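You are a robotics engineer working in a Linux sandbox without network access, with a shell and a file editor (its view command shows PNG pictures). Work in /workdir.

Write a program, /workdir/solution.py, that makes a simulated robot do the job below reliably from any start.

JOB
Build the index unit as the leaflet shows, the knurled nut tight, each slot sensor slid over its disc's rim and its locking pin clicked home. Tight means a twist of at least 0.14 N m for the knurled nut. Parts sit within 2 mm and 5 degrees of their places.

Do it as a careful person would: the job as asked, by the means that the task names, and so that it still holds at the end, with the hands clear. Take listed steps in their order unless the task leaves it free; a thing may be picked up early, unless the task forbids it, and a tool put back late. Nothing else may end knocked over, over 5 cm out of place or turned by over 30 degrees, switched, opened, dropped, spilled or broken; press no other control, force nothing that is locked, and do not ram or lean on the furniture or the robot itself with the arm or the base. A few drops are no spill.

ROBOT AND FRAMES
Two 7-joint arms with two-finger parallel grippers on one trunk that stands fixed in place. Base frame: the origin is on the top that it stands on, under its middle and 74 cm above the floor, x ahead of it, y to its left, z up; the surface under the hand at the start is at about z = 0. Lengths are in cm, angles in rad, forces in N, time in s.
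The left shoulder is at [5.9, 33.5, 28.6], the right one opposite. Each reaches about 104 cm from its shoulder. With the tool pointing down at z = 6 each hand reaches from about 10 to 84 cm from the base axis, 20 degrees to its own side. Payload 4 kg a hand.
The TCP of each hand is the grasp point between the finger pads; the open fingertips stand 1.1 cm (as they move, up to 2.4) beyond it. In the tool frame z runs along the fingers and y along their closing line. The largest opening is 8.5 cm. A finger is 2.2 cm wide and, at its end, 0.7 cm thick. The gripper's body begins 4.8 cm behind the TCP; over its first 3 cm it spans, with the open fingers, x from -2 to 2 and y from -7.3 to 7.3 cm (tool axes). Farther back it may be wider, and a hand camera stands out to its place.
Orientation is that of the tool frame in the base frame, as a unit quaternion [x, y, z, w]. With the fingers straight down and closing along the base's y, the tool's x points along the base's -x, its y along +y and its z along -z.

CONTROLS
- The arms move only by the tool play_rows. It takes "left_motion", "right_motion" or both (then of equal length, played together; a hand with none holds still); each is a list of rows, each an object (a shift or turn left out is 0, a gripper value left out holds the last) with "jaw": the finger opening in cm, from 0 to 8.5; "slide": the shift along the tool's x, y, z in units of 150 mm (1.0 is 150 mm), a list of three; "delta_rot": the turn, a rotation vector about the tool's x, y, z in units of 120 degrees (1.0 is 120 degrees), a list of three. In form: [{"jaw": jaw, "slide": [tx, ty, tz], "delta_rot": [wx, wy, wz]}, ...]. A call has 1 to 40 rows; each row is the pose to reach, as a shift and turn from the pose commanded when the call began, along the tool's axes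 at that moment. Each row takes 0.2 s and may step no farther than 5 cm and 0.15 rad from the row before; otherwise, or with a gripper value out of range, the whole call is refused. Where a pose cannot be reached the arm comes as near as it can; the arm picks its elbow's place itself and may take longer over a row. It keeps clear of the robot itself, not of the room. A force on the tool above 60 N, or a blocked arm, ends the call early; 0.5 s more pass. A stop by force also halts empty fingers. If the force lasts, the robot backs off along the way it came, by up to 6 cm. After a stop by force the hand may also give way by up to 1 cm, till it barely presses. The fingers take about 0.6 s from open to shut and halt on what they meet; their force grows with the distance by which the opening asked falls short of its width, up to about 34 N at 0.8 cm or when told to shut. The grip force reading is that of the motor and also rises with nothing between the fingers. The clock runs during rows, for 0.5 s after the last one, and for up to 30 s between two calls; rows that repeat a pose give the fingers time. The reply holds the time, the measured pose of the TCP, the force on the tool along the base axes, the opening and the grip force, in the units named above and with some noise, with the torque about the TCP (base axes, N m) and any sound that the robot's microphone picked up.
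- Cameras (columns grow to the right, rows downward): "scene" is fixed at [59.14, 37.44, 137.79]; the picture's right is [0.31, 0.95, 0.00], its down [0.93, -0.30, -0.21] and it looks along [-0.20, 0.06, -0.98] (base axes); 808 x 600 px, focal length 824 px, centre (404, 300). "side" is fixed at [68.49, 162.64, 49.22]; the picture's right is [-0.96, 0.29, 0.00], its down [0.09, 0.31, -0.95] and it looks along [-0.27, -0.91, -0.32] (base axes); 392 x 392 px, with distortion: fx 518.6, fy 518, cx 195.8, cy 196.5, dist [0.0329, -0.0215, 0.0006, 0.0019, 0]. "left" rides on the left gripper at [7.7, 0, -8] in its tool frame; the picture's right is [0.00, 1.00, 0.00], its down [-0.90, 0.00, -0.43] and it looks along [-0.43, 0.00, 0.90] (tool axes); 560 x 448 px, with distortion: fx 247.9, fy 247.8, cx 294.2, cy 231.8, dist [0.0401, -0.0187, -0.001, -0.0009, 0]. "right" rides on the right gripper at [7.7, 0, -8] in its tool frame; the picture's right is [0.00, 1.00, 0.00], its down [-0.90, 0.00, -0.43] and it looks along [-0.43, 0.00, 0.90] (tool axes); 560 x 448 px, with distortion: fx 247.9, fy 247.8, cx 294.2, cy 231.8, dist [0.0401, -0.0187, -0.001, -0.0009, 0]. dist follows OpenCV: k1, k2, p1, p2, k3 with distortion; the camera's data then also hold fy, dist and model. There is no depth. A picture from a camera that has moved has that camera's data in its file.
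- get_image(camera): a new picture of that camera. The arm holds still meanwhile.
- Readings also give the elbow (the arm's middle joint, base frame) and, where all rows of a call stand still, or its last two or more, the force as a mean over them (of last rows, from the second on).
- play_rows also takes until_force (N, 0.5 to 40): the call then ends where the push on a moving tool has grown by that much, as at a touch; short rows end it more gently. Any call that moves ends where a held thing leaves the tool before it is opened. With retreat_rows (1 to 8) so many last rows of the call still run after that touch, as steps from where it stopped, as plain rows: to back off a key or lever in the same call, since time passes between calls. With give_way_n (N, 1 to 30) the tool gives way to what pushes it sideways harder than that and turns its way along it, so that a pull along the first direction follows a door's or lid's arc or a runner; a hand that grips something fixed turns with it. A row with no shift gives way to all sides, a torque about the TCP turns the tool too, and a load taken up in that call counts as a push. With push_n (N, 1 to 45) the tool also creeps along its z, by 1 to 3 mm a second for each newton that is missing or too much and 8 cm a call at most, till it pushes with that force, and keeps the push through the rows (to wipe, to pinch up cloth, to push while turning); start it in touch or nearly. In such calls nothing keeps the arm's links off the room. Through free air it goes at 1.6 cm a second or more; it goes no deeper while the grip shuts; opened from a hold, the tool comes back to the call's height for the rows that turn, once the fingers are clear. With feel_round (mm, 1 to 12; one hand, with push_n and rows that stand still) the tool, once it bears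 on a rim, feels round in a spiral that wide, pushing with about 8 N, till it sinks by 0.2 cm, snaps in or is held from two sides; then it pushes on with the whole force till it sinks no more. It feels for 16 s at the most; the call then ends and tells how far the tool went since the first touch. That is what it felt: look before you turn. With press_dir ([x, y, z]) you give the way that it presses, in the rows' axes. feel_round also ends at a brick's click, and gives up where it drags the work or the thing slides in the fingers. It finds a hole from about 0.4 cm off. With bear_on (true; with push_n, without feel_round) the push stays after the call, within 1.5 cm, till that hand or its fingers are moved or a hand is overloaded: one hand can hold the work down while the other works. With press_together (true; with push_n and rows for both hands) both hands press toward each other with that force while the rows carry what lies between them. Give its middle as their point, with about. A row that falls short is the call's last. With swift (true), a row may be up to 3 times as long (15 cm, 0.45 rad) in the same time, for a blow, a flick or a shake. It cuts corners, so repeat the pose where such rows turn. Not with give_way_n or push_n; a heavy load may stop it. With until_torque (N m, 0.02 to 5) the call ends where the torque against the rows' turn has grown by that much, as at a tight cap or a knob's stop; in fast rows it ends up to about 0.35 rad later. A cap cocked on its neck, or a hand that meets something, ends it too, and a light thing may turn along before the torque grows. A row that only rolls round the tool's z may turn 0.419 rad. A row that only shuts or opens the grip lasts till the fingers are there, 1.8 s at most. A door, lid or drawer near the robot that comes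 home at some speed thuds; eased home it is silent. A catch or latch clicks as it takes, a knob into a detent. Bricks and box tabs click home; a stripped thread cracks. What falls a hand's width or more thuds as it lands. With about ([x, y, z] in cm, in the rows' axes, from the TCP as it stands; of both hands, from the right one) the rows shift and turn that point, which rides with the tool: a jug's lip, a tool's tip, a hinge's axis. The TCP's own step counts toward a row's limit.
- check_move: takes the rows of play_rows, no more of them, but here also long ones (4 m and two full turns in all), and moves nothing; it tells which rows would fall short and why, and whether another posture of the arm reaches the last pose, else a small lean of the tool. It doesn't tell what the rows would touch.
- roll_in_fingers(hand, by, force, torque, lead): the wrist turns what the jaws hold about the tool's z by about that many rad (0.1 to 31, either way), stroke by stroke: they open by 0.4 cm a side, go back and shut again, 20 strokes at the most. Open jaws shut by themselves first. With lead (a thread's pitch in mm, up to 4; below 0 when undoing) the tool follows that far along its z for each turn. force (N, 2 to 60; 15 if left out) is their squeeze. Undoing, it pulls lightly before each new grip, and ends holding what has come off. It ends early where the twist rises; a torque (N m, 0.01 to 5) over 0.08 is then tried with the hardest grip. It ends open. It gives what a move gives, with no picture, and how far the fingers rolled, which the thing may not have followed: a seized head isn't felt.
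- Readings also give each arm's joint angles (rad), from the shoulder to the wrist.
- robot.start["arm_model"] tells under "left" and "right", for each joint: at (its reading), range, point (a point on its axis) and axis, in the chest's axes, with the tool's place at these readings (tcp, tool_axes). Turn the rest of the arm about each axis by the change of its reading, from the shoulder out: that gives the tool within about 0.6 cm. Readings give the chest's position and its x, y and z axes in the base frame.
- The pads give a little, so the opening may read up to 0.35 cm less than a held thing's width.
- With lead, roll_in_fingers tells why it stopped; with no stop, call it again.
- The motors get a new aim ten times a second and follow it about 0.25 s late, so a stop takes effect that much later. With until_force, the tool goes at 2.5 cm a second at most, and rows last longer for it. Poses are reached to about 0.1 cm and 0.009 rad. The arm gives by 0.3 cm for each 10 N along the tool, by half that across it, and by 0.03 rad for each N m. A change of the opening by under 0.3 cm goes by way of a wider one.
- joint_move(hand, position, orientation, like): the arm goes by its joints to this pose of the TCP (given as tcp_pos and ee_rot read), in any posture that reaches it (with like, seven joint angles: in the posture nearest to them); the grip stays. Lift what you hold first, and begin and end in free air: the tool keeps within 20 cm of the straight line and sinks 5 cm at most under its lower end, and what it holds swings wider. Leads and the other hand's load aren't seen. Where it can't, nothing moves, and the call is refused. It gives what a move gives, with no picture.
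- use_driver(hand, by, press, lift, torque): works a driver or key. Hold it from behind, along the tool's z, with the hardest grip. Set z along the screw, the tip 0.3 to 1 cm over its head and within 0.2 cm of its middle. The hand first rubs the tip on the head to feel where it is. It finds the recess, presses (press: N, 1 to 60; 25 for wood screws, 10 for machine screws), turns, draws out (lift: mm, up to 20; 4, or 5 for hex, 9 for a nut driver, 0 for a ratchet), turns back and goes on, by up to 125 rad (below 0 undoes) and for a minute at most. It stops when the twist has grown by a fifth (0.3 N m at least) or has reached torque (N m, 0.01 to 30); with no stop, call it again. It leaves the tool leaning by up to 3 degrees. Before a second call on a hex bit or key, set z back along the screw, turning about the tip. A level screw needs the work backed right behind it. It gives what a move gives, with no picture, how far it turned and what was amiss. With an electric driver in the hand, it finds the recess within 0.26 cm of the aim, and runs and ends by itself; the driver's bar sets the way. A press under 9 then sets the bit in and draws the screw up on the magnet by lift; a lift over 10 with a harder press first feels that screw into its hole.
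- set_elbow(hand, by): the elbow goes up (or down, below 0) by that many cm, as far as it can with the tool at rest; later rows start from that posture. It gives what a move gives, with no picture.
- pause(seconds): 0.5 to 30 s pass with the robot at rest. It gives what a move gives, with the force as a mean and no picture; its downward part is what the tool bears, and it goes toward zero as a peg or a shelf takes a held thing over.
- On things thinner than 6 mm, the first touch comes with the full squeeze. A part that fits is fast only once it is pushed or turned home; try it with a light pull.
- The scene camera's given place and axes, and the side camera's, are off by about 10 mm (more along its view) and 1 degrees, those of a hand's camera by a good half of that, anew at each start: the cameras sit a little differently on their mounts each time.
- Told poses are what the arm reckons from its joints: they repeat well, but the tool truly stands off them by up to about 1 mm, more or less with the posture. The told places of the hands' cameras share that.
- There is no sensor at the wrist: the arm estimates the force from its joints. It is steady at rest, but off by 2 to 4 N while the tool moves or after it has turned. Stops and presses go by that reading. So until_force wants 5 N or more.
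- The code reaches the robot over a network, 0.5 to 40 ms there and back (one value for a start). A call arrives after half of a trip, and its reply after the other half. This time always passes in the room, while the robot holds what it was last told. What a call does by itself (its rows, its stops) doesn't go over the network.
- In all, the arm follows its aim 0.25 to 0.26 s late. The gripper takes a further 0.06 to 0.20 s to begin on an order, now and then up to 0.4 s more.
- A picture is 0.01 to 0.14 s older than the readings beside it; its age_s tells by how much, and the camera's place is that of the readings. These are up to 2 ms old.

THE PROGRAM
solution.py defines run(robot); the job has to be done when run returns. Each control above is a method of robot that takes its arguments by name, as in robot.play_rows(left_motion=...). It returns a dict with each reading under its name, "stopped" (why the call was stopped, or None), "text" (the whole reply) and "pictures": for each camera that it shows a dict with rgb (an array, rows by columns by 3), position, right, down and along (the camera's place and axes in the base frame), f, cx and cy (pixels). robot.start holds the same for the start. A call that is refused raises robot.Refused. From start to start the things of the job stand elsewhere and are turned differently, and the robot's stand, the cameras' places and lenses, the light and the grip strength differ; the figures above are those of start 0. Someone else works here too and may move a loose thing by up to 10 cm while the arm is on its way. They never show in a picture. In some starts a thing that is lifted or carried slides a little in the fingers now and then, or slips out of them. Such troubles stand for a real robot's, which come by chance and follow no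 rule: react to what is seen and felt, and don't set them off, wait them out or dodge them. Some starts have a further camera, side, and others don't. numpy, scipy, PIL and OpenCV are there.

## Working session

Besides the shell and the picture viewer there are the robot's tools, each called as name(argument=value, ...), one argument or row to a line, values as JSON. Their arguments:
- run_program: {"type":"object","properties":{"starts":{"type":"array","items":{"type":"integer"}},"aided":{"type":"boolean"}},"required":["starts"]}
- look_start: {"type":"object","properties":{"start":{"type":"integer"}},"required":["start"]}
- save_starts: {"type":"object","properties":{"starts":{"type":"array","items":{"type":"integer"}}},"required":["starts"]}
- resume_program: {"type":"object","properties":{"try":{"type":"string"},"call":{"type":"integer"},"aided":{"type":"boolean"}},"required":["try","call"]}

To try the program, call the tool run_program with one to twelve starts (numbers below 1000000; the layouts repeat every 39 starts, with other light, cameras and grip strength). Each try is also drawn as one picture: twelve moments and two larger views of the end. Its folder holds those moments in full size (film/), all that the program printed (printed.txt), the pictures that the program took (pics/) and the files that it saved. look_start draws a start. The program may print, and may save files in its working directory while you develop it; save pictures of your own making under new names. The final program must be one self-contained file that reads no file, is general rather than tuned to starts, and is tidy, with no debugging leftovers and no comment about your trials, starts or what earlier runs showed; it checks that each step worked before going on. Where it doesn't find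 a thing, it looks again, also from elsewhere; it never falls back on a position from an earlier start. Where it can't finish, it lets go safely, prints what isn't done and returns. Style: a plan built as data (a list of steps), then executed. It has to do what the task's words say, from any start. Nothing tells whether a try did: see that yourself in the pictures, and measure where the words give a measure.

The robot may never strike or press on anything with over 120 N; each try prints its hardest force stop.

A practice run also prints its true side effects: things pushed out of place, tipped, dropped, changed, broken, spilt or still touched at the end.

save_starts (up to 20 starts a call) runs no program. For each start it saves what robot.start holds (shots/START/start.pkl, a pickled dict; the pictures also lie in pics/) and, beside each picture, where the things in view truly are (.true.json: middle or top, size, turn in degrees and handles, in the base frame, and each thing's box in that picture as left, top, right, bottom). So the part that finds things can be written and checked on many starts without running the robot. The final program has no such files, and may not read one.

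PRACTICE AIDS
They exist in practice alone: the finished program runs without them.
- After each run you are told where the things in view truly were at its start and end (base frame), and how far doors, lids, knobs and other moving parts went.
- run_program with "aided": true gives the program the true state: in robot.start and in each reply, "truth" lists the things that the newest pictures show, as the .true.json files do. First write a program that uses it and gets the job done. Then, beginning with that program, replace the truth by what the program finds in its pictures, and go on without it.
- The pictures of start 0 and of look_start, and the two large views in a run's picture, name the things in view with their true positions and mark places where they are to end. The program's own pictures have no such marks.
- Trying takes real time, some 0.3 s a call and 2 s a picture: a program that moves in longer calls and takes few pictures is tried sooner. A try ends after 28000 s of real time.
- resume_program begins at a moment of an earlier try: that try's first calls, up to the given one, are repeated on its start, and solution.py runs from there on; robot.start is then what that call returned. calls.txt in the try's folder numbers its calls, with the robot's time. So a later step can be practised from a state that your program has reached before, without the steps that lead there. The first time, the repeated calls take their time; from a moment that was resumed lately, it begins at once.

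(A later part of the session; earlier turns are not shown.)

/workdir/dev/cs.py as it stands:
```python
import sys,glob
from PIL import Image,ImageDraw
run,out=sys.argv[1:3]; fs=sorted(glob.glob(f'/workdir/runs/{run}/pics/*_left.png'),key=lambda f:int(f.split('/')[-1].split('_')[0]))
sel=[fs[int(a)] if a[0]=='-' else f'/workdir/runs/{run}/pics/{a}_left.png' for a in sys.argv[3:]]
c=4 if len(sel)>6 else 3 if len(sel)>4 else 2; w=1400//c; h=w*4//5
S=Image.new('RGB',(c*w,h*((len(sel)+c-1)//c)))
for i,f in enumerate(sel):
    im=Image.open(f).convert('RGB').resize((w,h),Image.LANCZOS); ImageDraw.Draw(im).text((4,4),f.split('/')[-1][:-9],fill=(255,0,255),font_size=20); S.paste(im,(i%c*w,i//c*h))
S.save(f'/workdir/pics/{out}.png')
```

run_program(
  starts=[3031,3032,3033,3034],
)

```text
start 3031: the program ran to its end; ended at 1295 s after 651 calls; force stops 0; side effects: none; picture: runs/061_start3031/film.png
truly, at the start (base frame, cm): ball bearing middle [54.7, 59.8, 0.8], turned 40.0 degrees; index shaft middle [57.8, 55.0, 4.1], turned 169.0 degrees; timing pulley middle [48.1, 75.2, 0.9], turned 96.0 degrees; slotted disc middle [34.7, 56.9, 0.6], turned 175.0 degrees; spacer ring middle [39.8, 50.5, 0.5], turned 3.0 degrees; home disc middle [67.4, 54.1, 0.6], turned 133.0 degrees; short slot sensor middle [21.1, 42.0, 2.8], turned 148.0 degrees; tall slot sensor middle [26.8, 49.1, 3.9], turned -40.0 degrees; knurled nut middle [52.1, 70.2, 0.7], turned -65.0 degrees; locking pin middle [55.8, 43.3, 1.8], turned -90.0 degrees; locking pin middle [37.0, 43.5, 1.8], turned 5.0 degrees; index unit leaflet middle [61.5, 25.2, 13.3], turned -130.0 degrees; shaft board middle [39.2, 29.4, 1.1], turned -135.0 degrees
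truly, at the end (base frame, cm): ball bearing middle [50.2, 47.4, 2.5], turned -59.0 degrees; index shaft middle [50.2, 47.3, 5.9], turned -137.0 degrees; timing pulley middle [50.2, 47.3, 5.0], turned -136.0 degrees; slotted disc middle [50.2, 47.4, 6.5], turned -136.0 degrees; spacer ring middle [50.2, 47.4, 7.5], turned 19.0 degrees; home disc middle [50.2, 47.4, 8.6], turned -137.0 degrees; short slot sensor middle [46.9, 44.1, 4.0], turned -135.0 degrees; tall slot sensor middle [53.5, 50.7, 5.1], turned 45.0 degrees; knurled nut middle [50.2, 47.3, 9.9], turned 84.0 degrees; locking pin middle [54.5, 51.7, 2.2], turned 30.0 degrees; locking pin middle [45.9, 43.1, 2.2], turned 35.0 degrees; index unit leaflet middle [61.5, 25.2, 13.3], turned -130.0 degrees; shaft board middle [39.2, 29.4, 1.1], turned -135.0 degrees
An attempt to put the pulley on the shaft failed: the arm was stopped on its way: stopped (left hand): the held thing left the tool; the commanded pose is now the measured one
An attempt to tighten the nut failed: the nut did not drag the braked shaft along
The index unit is built.

start 3032: the program ran to its end; ended at 1195 s after 602 calls; force stops 0; side effects: none; picture: runs/061_start3032/film.png
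truly, at the start (base frame, cm): ball bearing middle [29.5, 56.5, 0.8], turned 120.0 degrees; index shaft middle [27.6, 48.9, 4.1], turned -118.0 degrees; timing pulley middle [18.3, 31.5, 0.9], turned 12.0 degrees; slotted disc middle [41.5, 29.2, 0.6], turned -162.0 degrees; spacer ring middle [46.8, 44.9, 0.5], turned 119.0 degrees; home disc middle [28.1, 39.4, 0.6], turned 45.0 degrees; short slot sensor middle [2.7, 23.3, 2.8], turned 124.0 degrees; tall slot sensor middle [14.9, 20.0, 3.9], turned 134.0 degrees; knurled nut middle [33.7, 42.4, 0.7], turned 16.0 degrees; locking pin middle [8.8, 19.6, 1.8], turned 172.0 degrees; locking pin middle [32.6, 1.4, 1.8], turned 91.0 degrees; shaft board middle [25.1, 15.2, 1.1], turned -135.0 degrees; index unit leaflet middle [56.6, 18.6, 13.3], turned -136.0 degrees
truly, at the end (base frame, cm): ball bearing middle [36.1, 33.2, 2.5], turned 46.0 degrees; index shaft middle [36.1, 33.2, 5.9], turned -136.0 degrees; timing pulley middle [36.0, 33.2, 5.0], turned -132.0 degrees; slotted disc middle [36.0, 33.2, 6.5], turned -134.0 degrees; spacer ring middle [36.0, 33.2, 7.5], turned 99.0 degrees; home disc middle [36.1, 33.2, 8.6], turned -136.0 degrees; short slot sensor middle [32.7, 29.9, 4.0], turned -135.0 degrees; tall slot sensor middle [39.4, 36.6, 5.1], turned 46.0 degrees; knurled nut middle [36.1, 33.2, 9.9], turned 177.0 degrees; locking pin middle [31.7, 28.9, 2.2], turned 112.0 degrees; locking pin middle [40.4, 37.6, 2.2], turned -134.0 degrees; index unit leaflet middle [56.6, 18.6, 13.3], turned -136.0 degrees; shaft board middle [25.1, 15.2, 1.1], turned -135.0 degrees
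The index unit is built.

start 3033: the program ran to its end; ended at 2126 s after 935 calls; force stops 0; side effects: none; picture: runs/061_start3033/film.png
truly, at the start (base frame, cm): ball bearing middle [47.7, 55.3, 0.8], turned 33.0 degrees; index shaft middle [45.6, 30.3, 4.1], turned -170.0 degrees; timing pulley middle [39.5, 53.1, 0.9], turned -23.0 degrees; slotted disc middle [57.8, 54.8, 0.6], turned 65.0 degrees; spacer ring middle [42.5, 72.9, 0.5], turned 81.0 degrees; home disc middle [64.3, 49.5, 0.6], turned -48.0 degrees; short slot sensor middle [19.9, 12.7, 3.0], turned -173.0 degrees; tall slot sensor middle [33.7, 4.3, 3.9], turned -62.0 degrees; knurled nut middle [50.9, 40.8, 0.7], turned 10.0 degrees; locking pin middle [31.5, 53.9, 1.8], turned 101.0 degrees; locking pin middle [45.7, 37.1, 1.8], turned -76.0 degrees; index unit leaflet middle [55.0, 19.5, 13.3], turned -135.0 degrees; shaft board middle [32.2, 22.3, 1.1], turned -135.0 degrees
truly, at the end (base frame, cm): ball bearing middle [43.1, 40.3, 2.5], turned -26.0 degrees; index shaft middle [43.2, 40.3, 5.9], turned -135.0 degrees; timing pulley middle [43.2, 40.3, 5.0], turned -135.0 degrees; slotted disc middle [43.2, 40.4, 6.5], turned -135.0 degrees; spacer ring middle [43.2, 40.3, 7.5], turned 80.0 degrees; home disc middle [43.2, 40.3, 8.6], turned -136.0 degrees; short slot sensor middle [39.8, 37.0, 4.0], turned -135.0 degrees; tall slot sensor middle [46.5, 43.7, 5.1], turned 45.0 degrees; knurled nut middle [43.2, 40.3, 9.9], turned -142.0 degrees; locking pin middle [38.8, 36.0, 2.2], turned 116.0 degrees; locking pin middle [47.4, 44.6, 2.2], turned 14.0 degrees; index unit leaflet middle [55.0, 19.5, 13.3], turned -135.0 degrees; shaft board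 middle [32.2, 22.3, 1.1], turned -135.0 degrees
An attempt to slide the tall sensor in failed: the arm was stopped on its way: stopped in row 7 (left hand): the held thing left the tool; the commanded pose is now the measured one
An attempt to pin the tall sensor failed: the second pin is no longer there
An attempt to pin the tall sensor failed: the second pin is no longer there
An attempt to pin the tall sensor failed: the second pin is no longer there
An attempt to pin the tall sensor failed: the second pin is no longer there
An attempt to pin the tall sensor failed: the second pin is no longer there
An attempt to pin the tall sensor failed: the second pin is no longer there
The index unit is built.

start 3034: the program ran to its end; ended at 1516 s after 754 calls; force stops 0; side effects: none; picture: runs/061_start3034/film.png
truly, at the start (base frame, cm): ball bearing middle [50.3, 58.5, 0.8], turned -143.0 degrees; index shaft middle [18.5, 40.4, 4.1], turned -41.0 degrees; timing pulley middle [65.1, 51.2, 0.9], turned 147.0 degrees; slotted disc middle [48.1, 67.7, 0.6], turned 4.0 degrees; spacer ring middle [55.1, 63.5, 0.5], turned -142.0 degrees; home disc middle [58.7, 71.0, 0.6], turned 22.0 degrees; short slot sensor middle [35.6, 43.8, 2.8], turned 110.0 degrees; tall slot sensor middle [39.7, 63.1, 3.9], turned -147.0 degrees; knurled nut middle [37.0, 57.2, 0.7], turned -55.0 degrees; locking pin middle [33.6, 18.9, 1.8], turned -35.0 degrees; locking pin middle [60.9, 46.6, 0.7], turned 43.0 degrees; shaft board middle [39.2, 29.3, 1.1], turned -135.0 degrees; index unit leaflet middle [61.2, 26.9, 13.3], turned -136.0 degrees
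truly, at the end (base frame, cm): ball bearing middle [50.2, 47.4, 2.5], turned -132.0 degrees; index shaft middle [50.2, 47.4, 5.9], turned -132.0 degrees; timing pulley middle [50.2, 47.4, 5.0], turned -136.0 degrees; slotted disc middle [50.2, 47.4, 6.5], turned -136.0 degrees; spacer ring middle [50.2, 47.4, 7.5], turned 163.0 degrees; home disc middle [50.2, 47.4, 8.6], turned -134.0 degrees; short slot sensor middle [46.9, 44.0, 4.0], turned -135.0 degrees; tall slot sensor middle [53.5, 50.7, 5.1], turned 45.0 degrees; knurled nut middle [50.2, 47.4, 9.9], turned -25.0 degrees; locking pin middle [45.9, 43.1, 2.2], turned 56.0 degrees; locking pin middle [54.5, 51.7, 2.2], turned -46.0 degrees; index unit leaflet middle [61.2, 26.9, 13.3], turned -136.0 degrees; shaft board middle [39.2, 29.3, 1.1], turned -135.0 degrees
An attempt to pin the short sensor failed: the first pin has shifted in the fingers
The index unit is built.
```

```bash
cd /workdir && cmp solution.py /tmp/solution_060.py && echo unchanged; grep -nE "open\(|pickle|truth|DEV|\.save|imwrite" solution.py; python3 dev/cs.py 061_start3033 h7 -13 -14 -15 -16 -17 -18 -19 -25 -26 -27 -35 -45; python3 dev/cs.py 061_start3034 h8 -36 -37 -38 -39 -40 -41 -42 -43 -44 -45 -46 -47 -48 -49 -50 -51 -52 -53 -54 -55
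```

```text
unchanged
```

View /workdir/pics/h7.png

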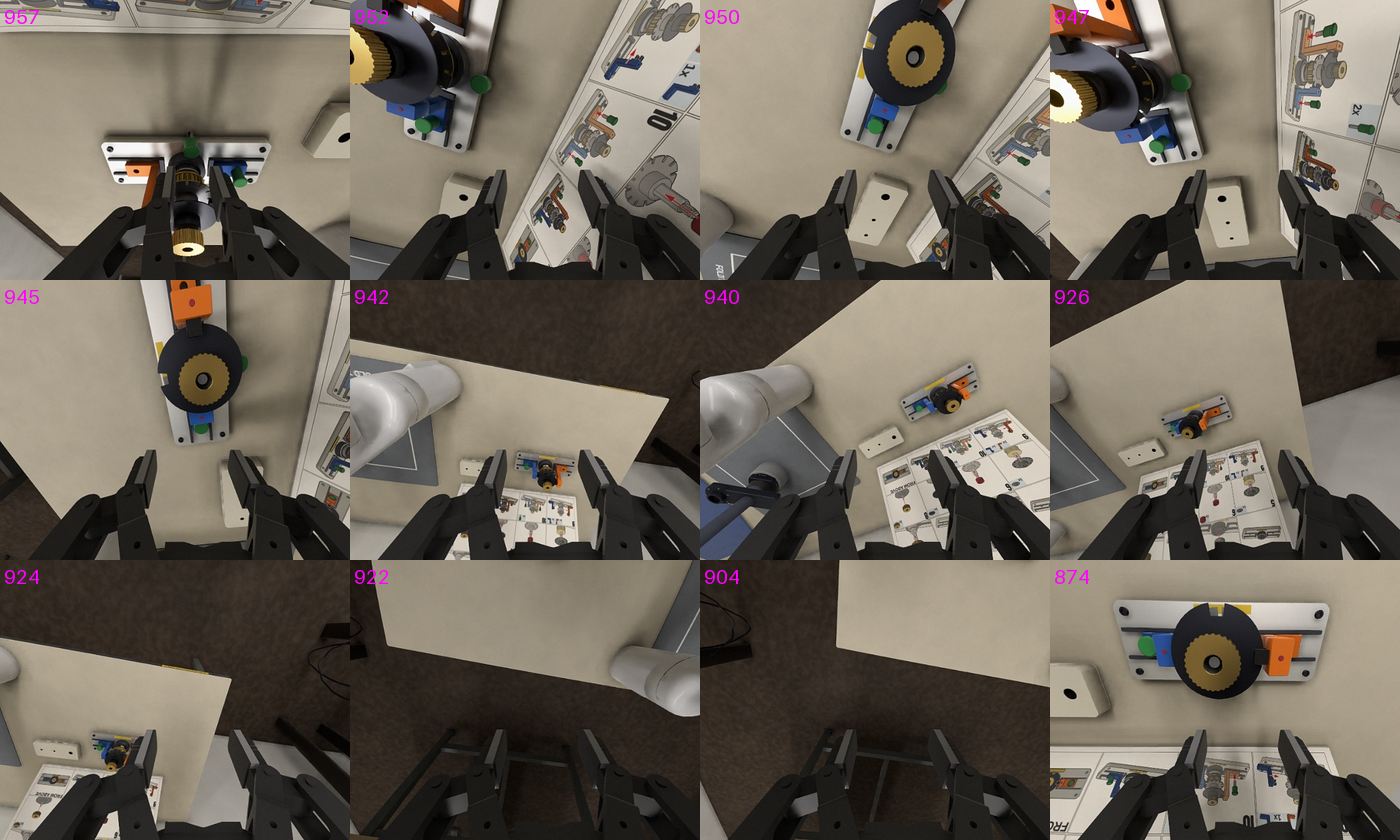

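View /workdir/pics/h8.png

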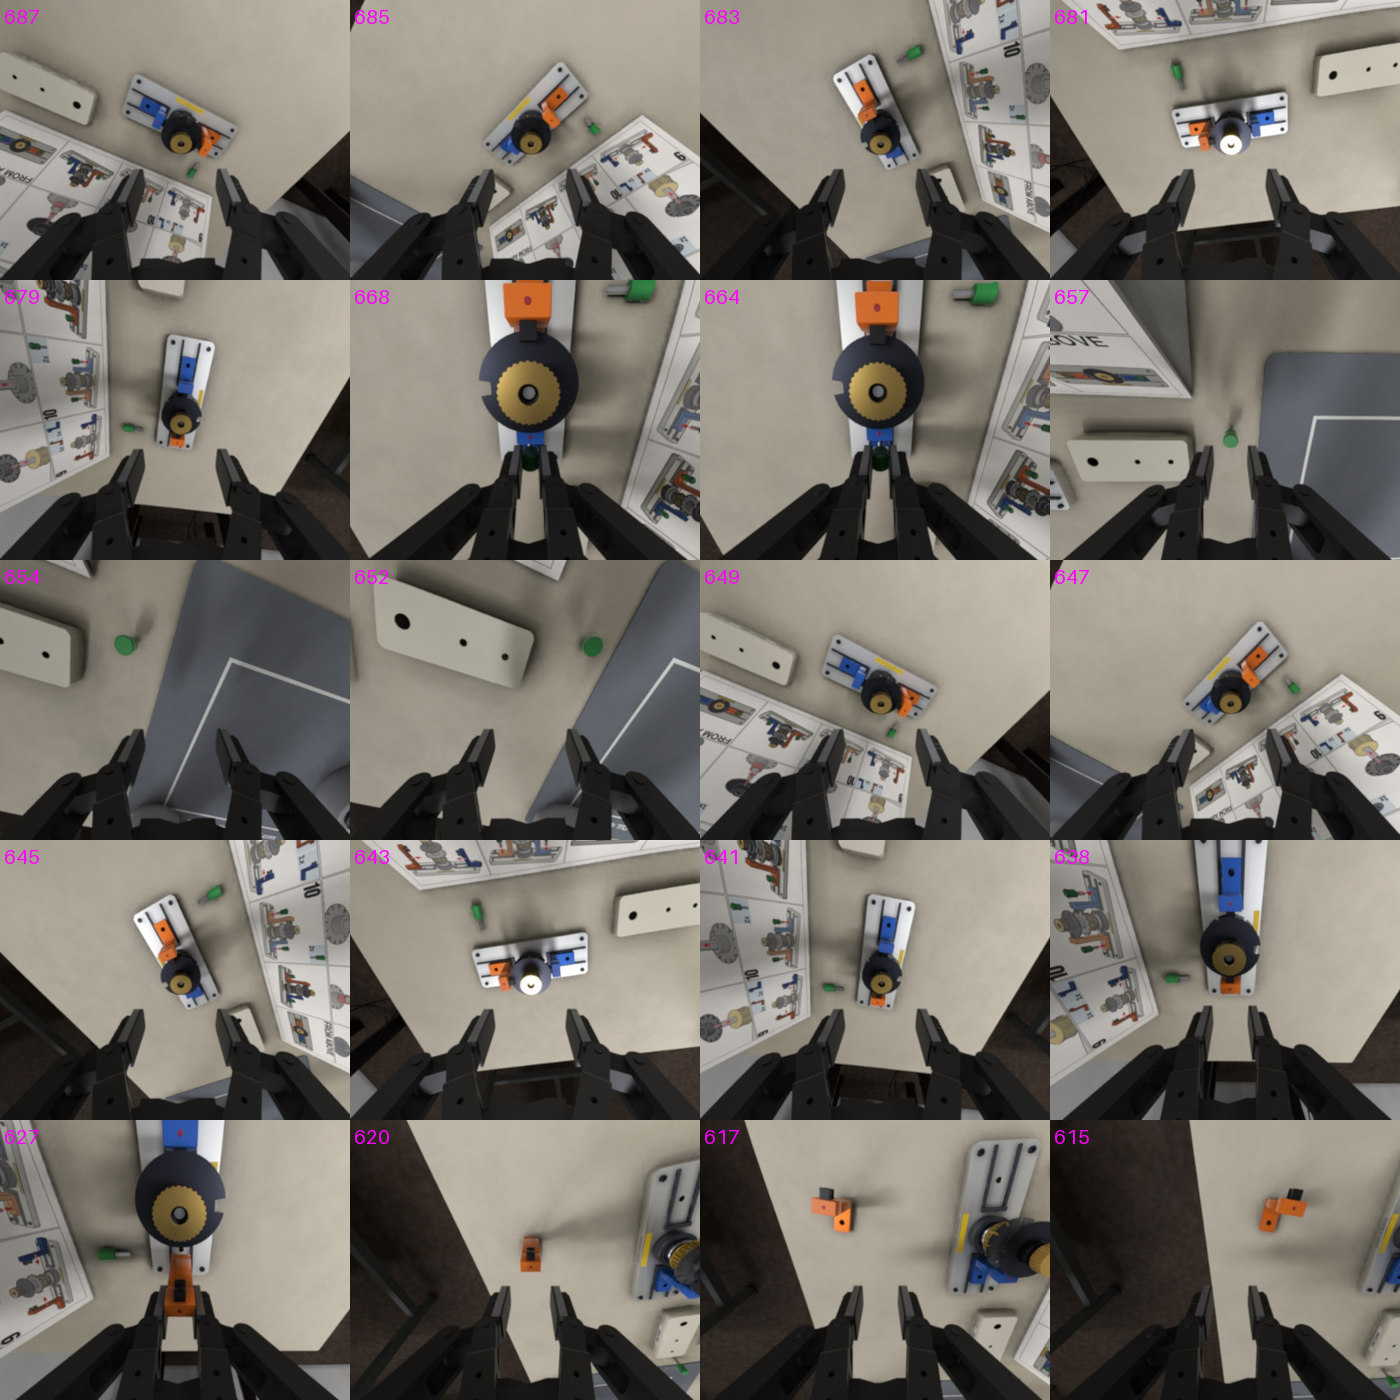

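View /workdir/runs/061_start3031/film.png

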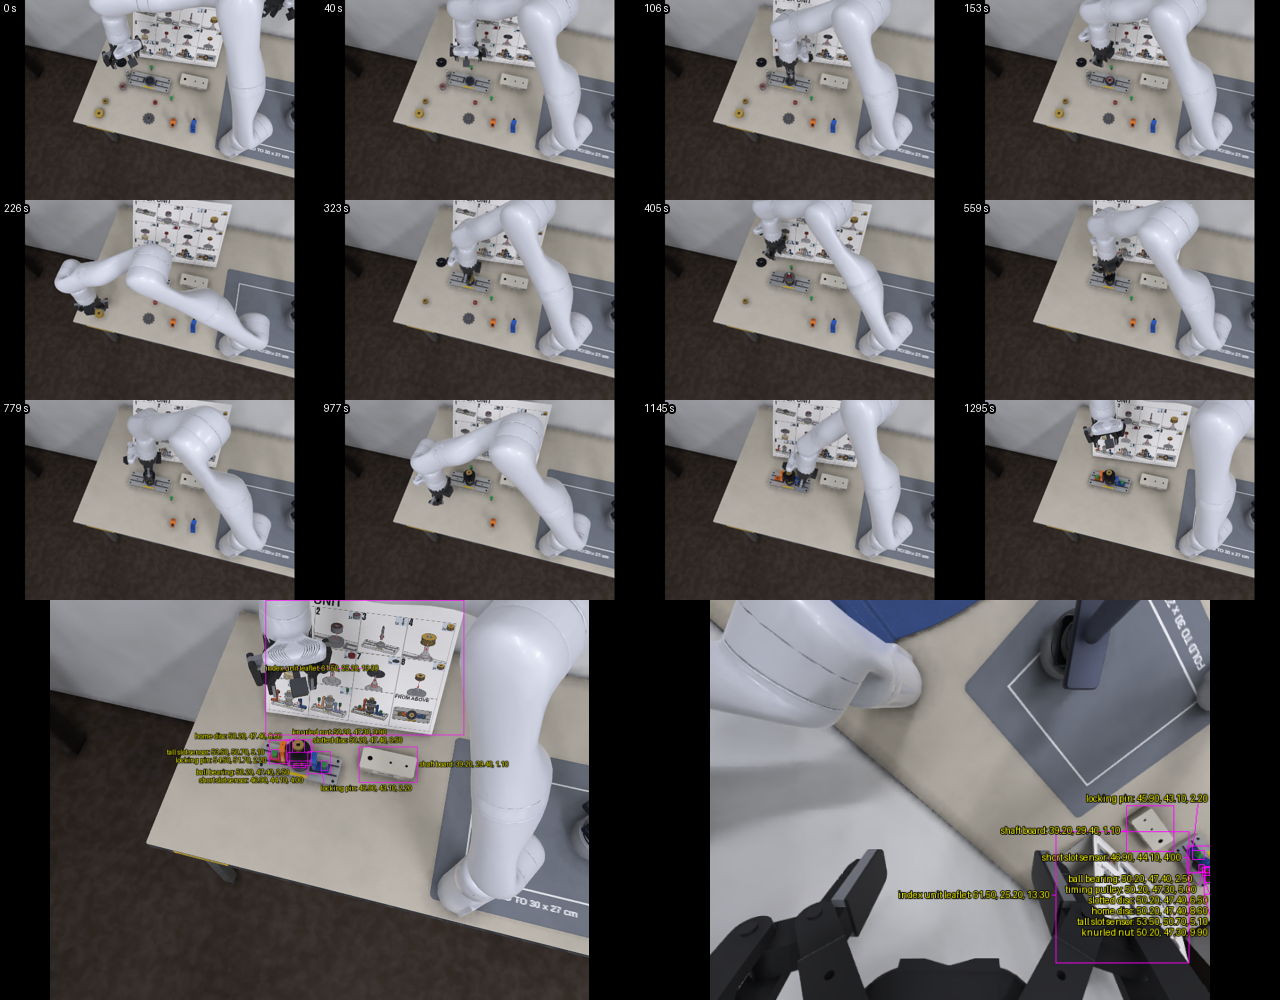

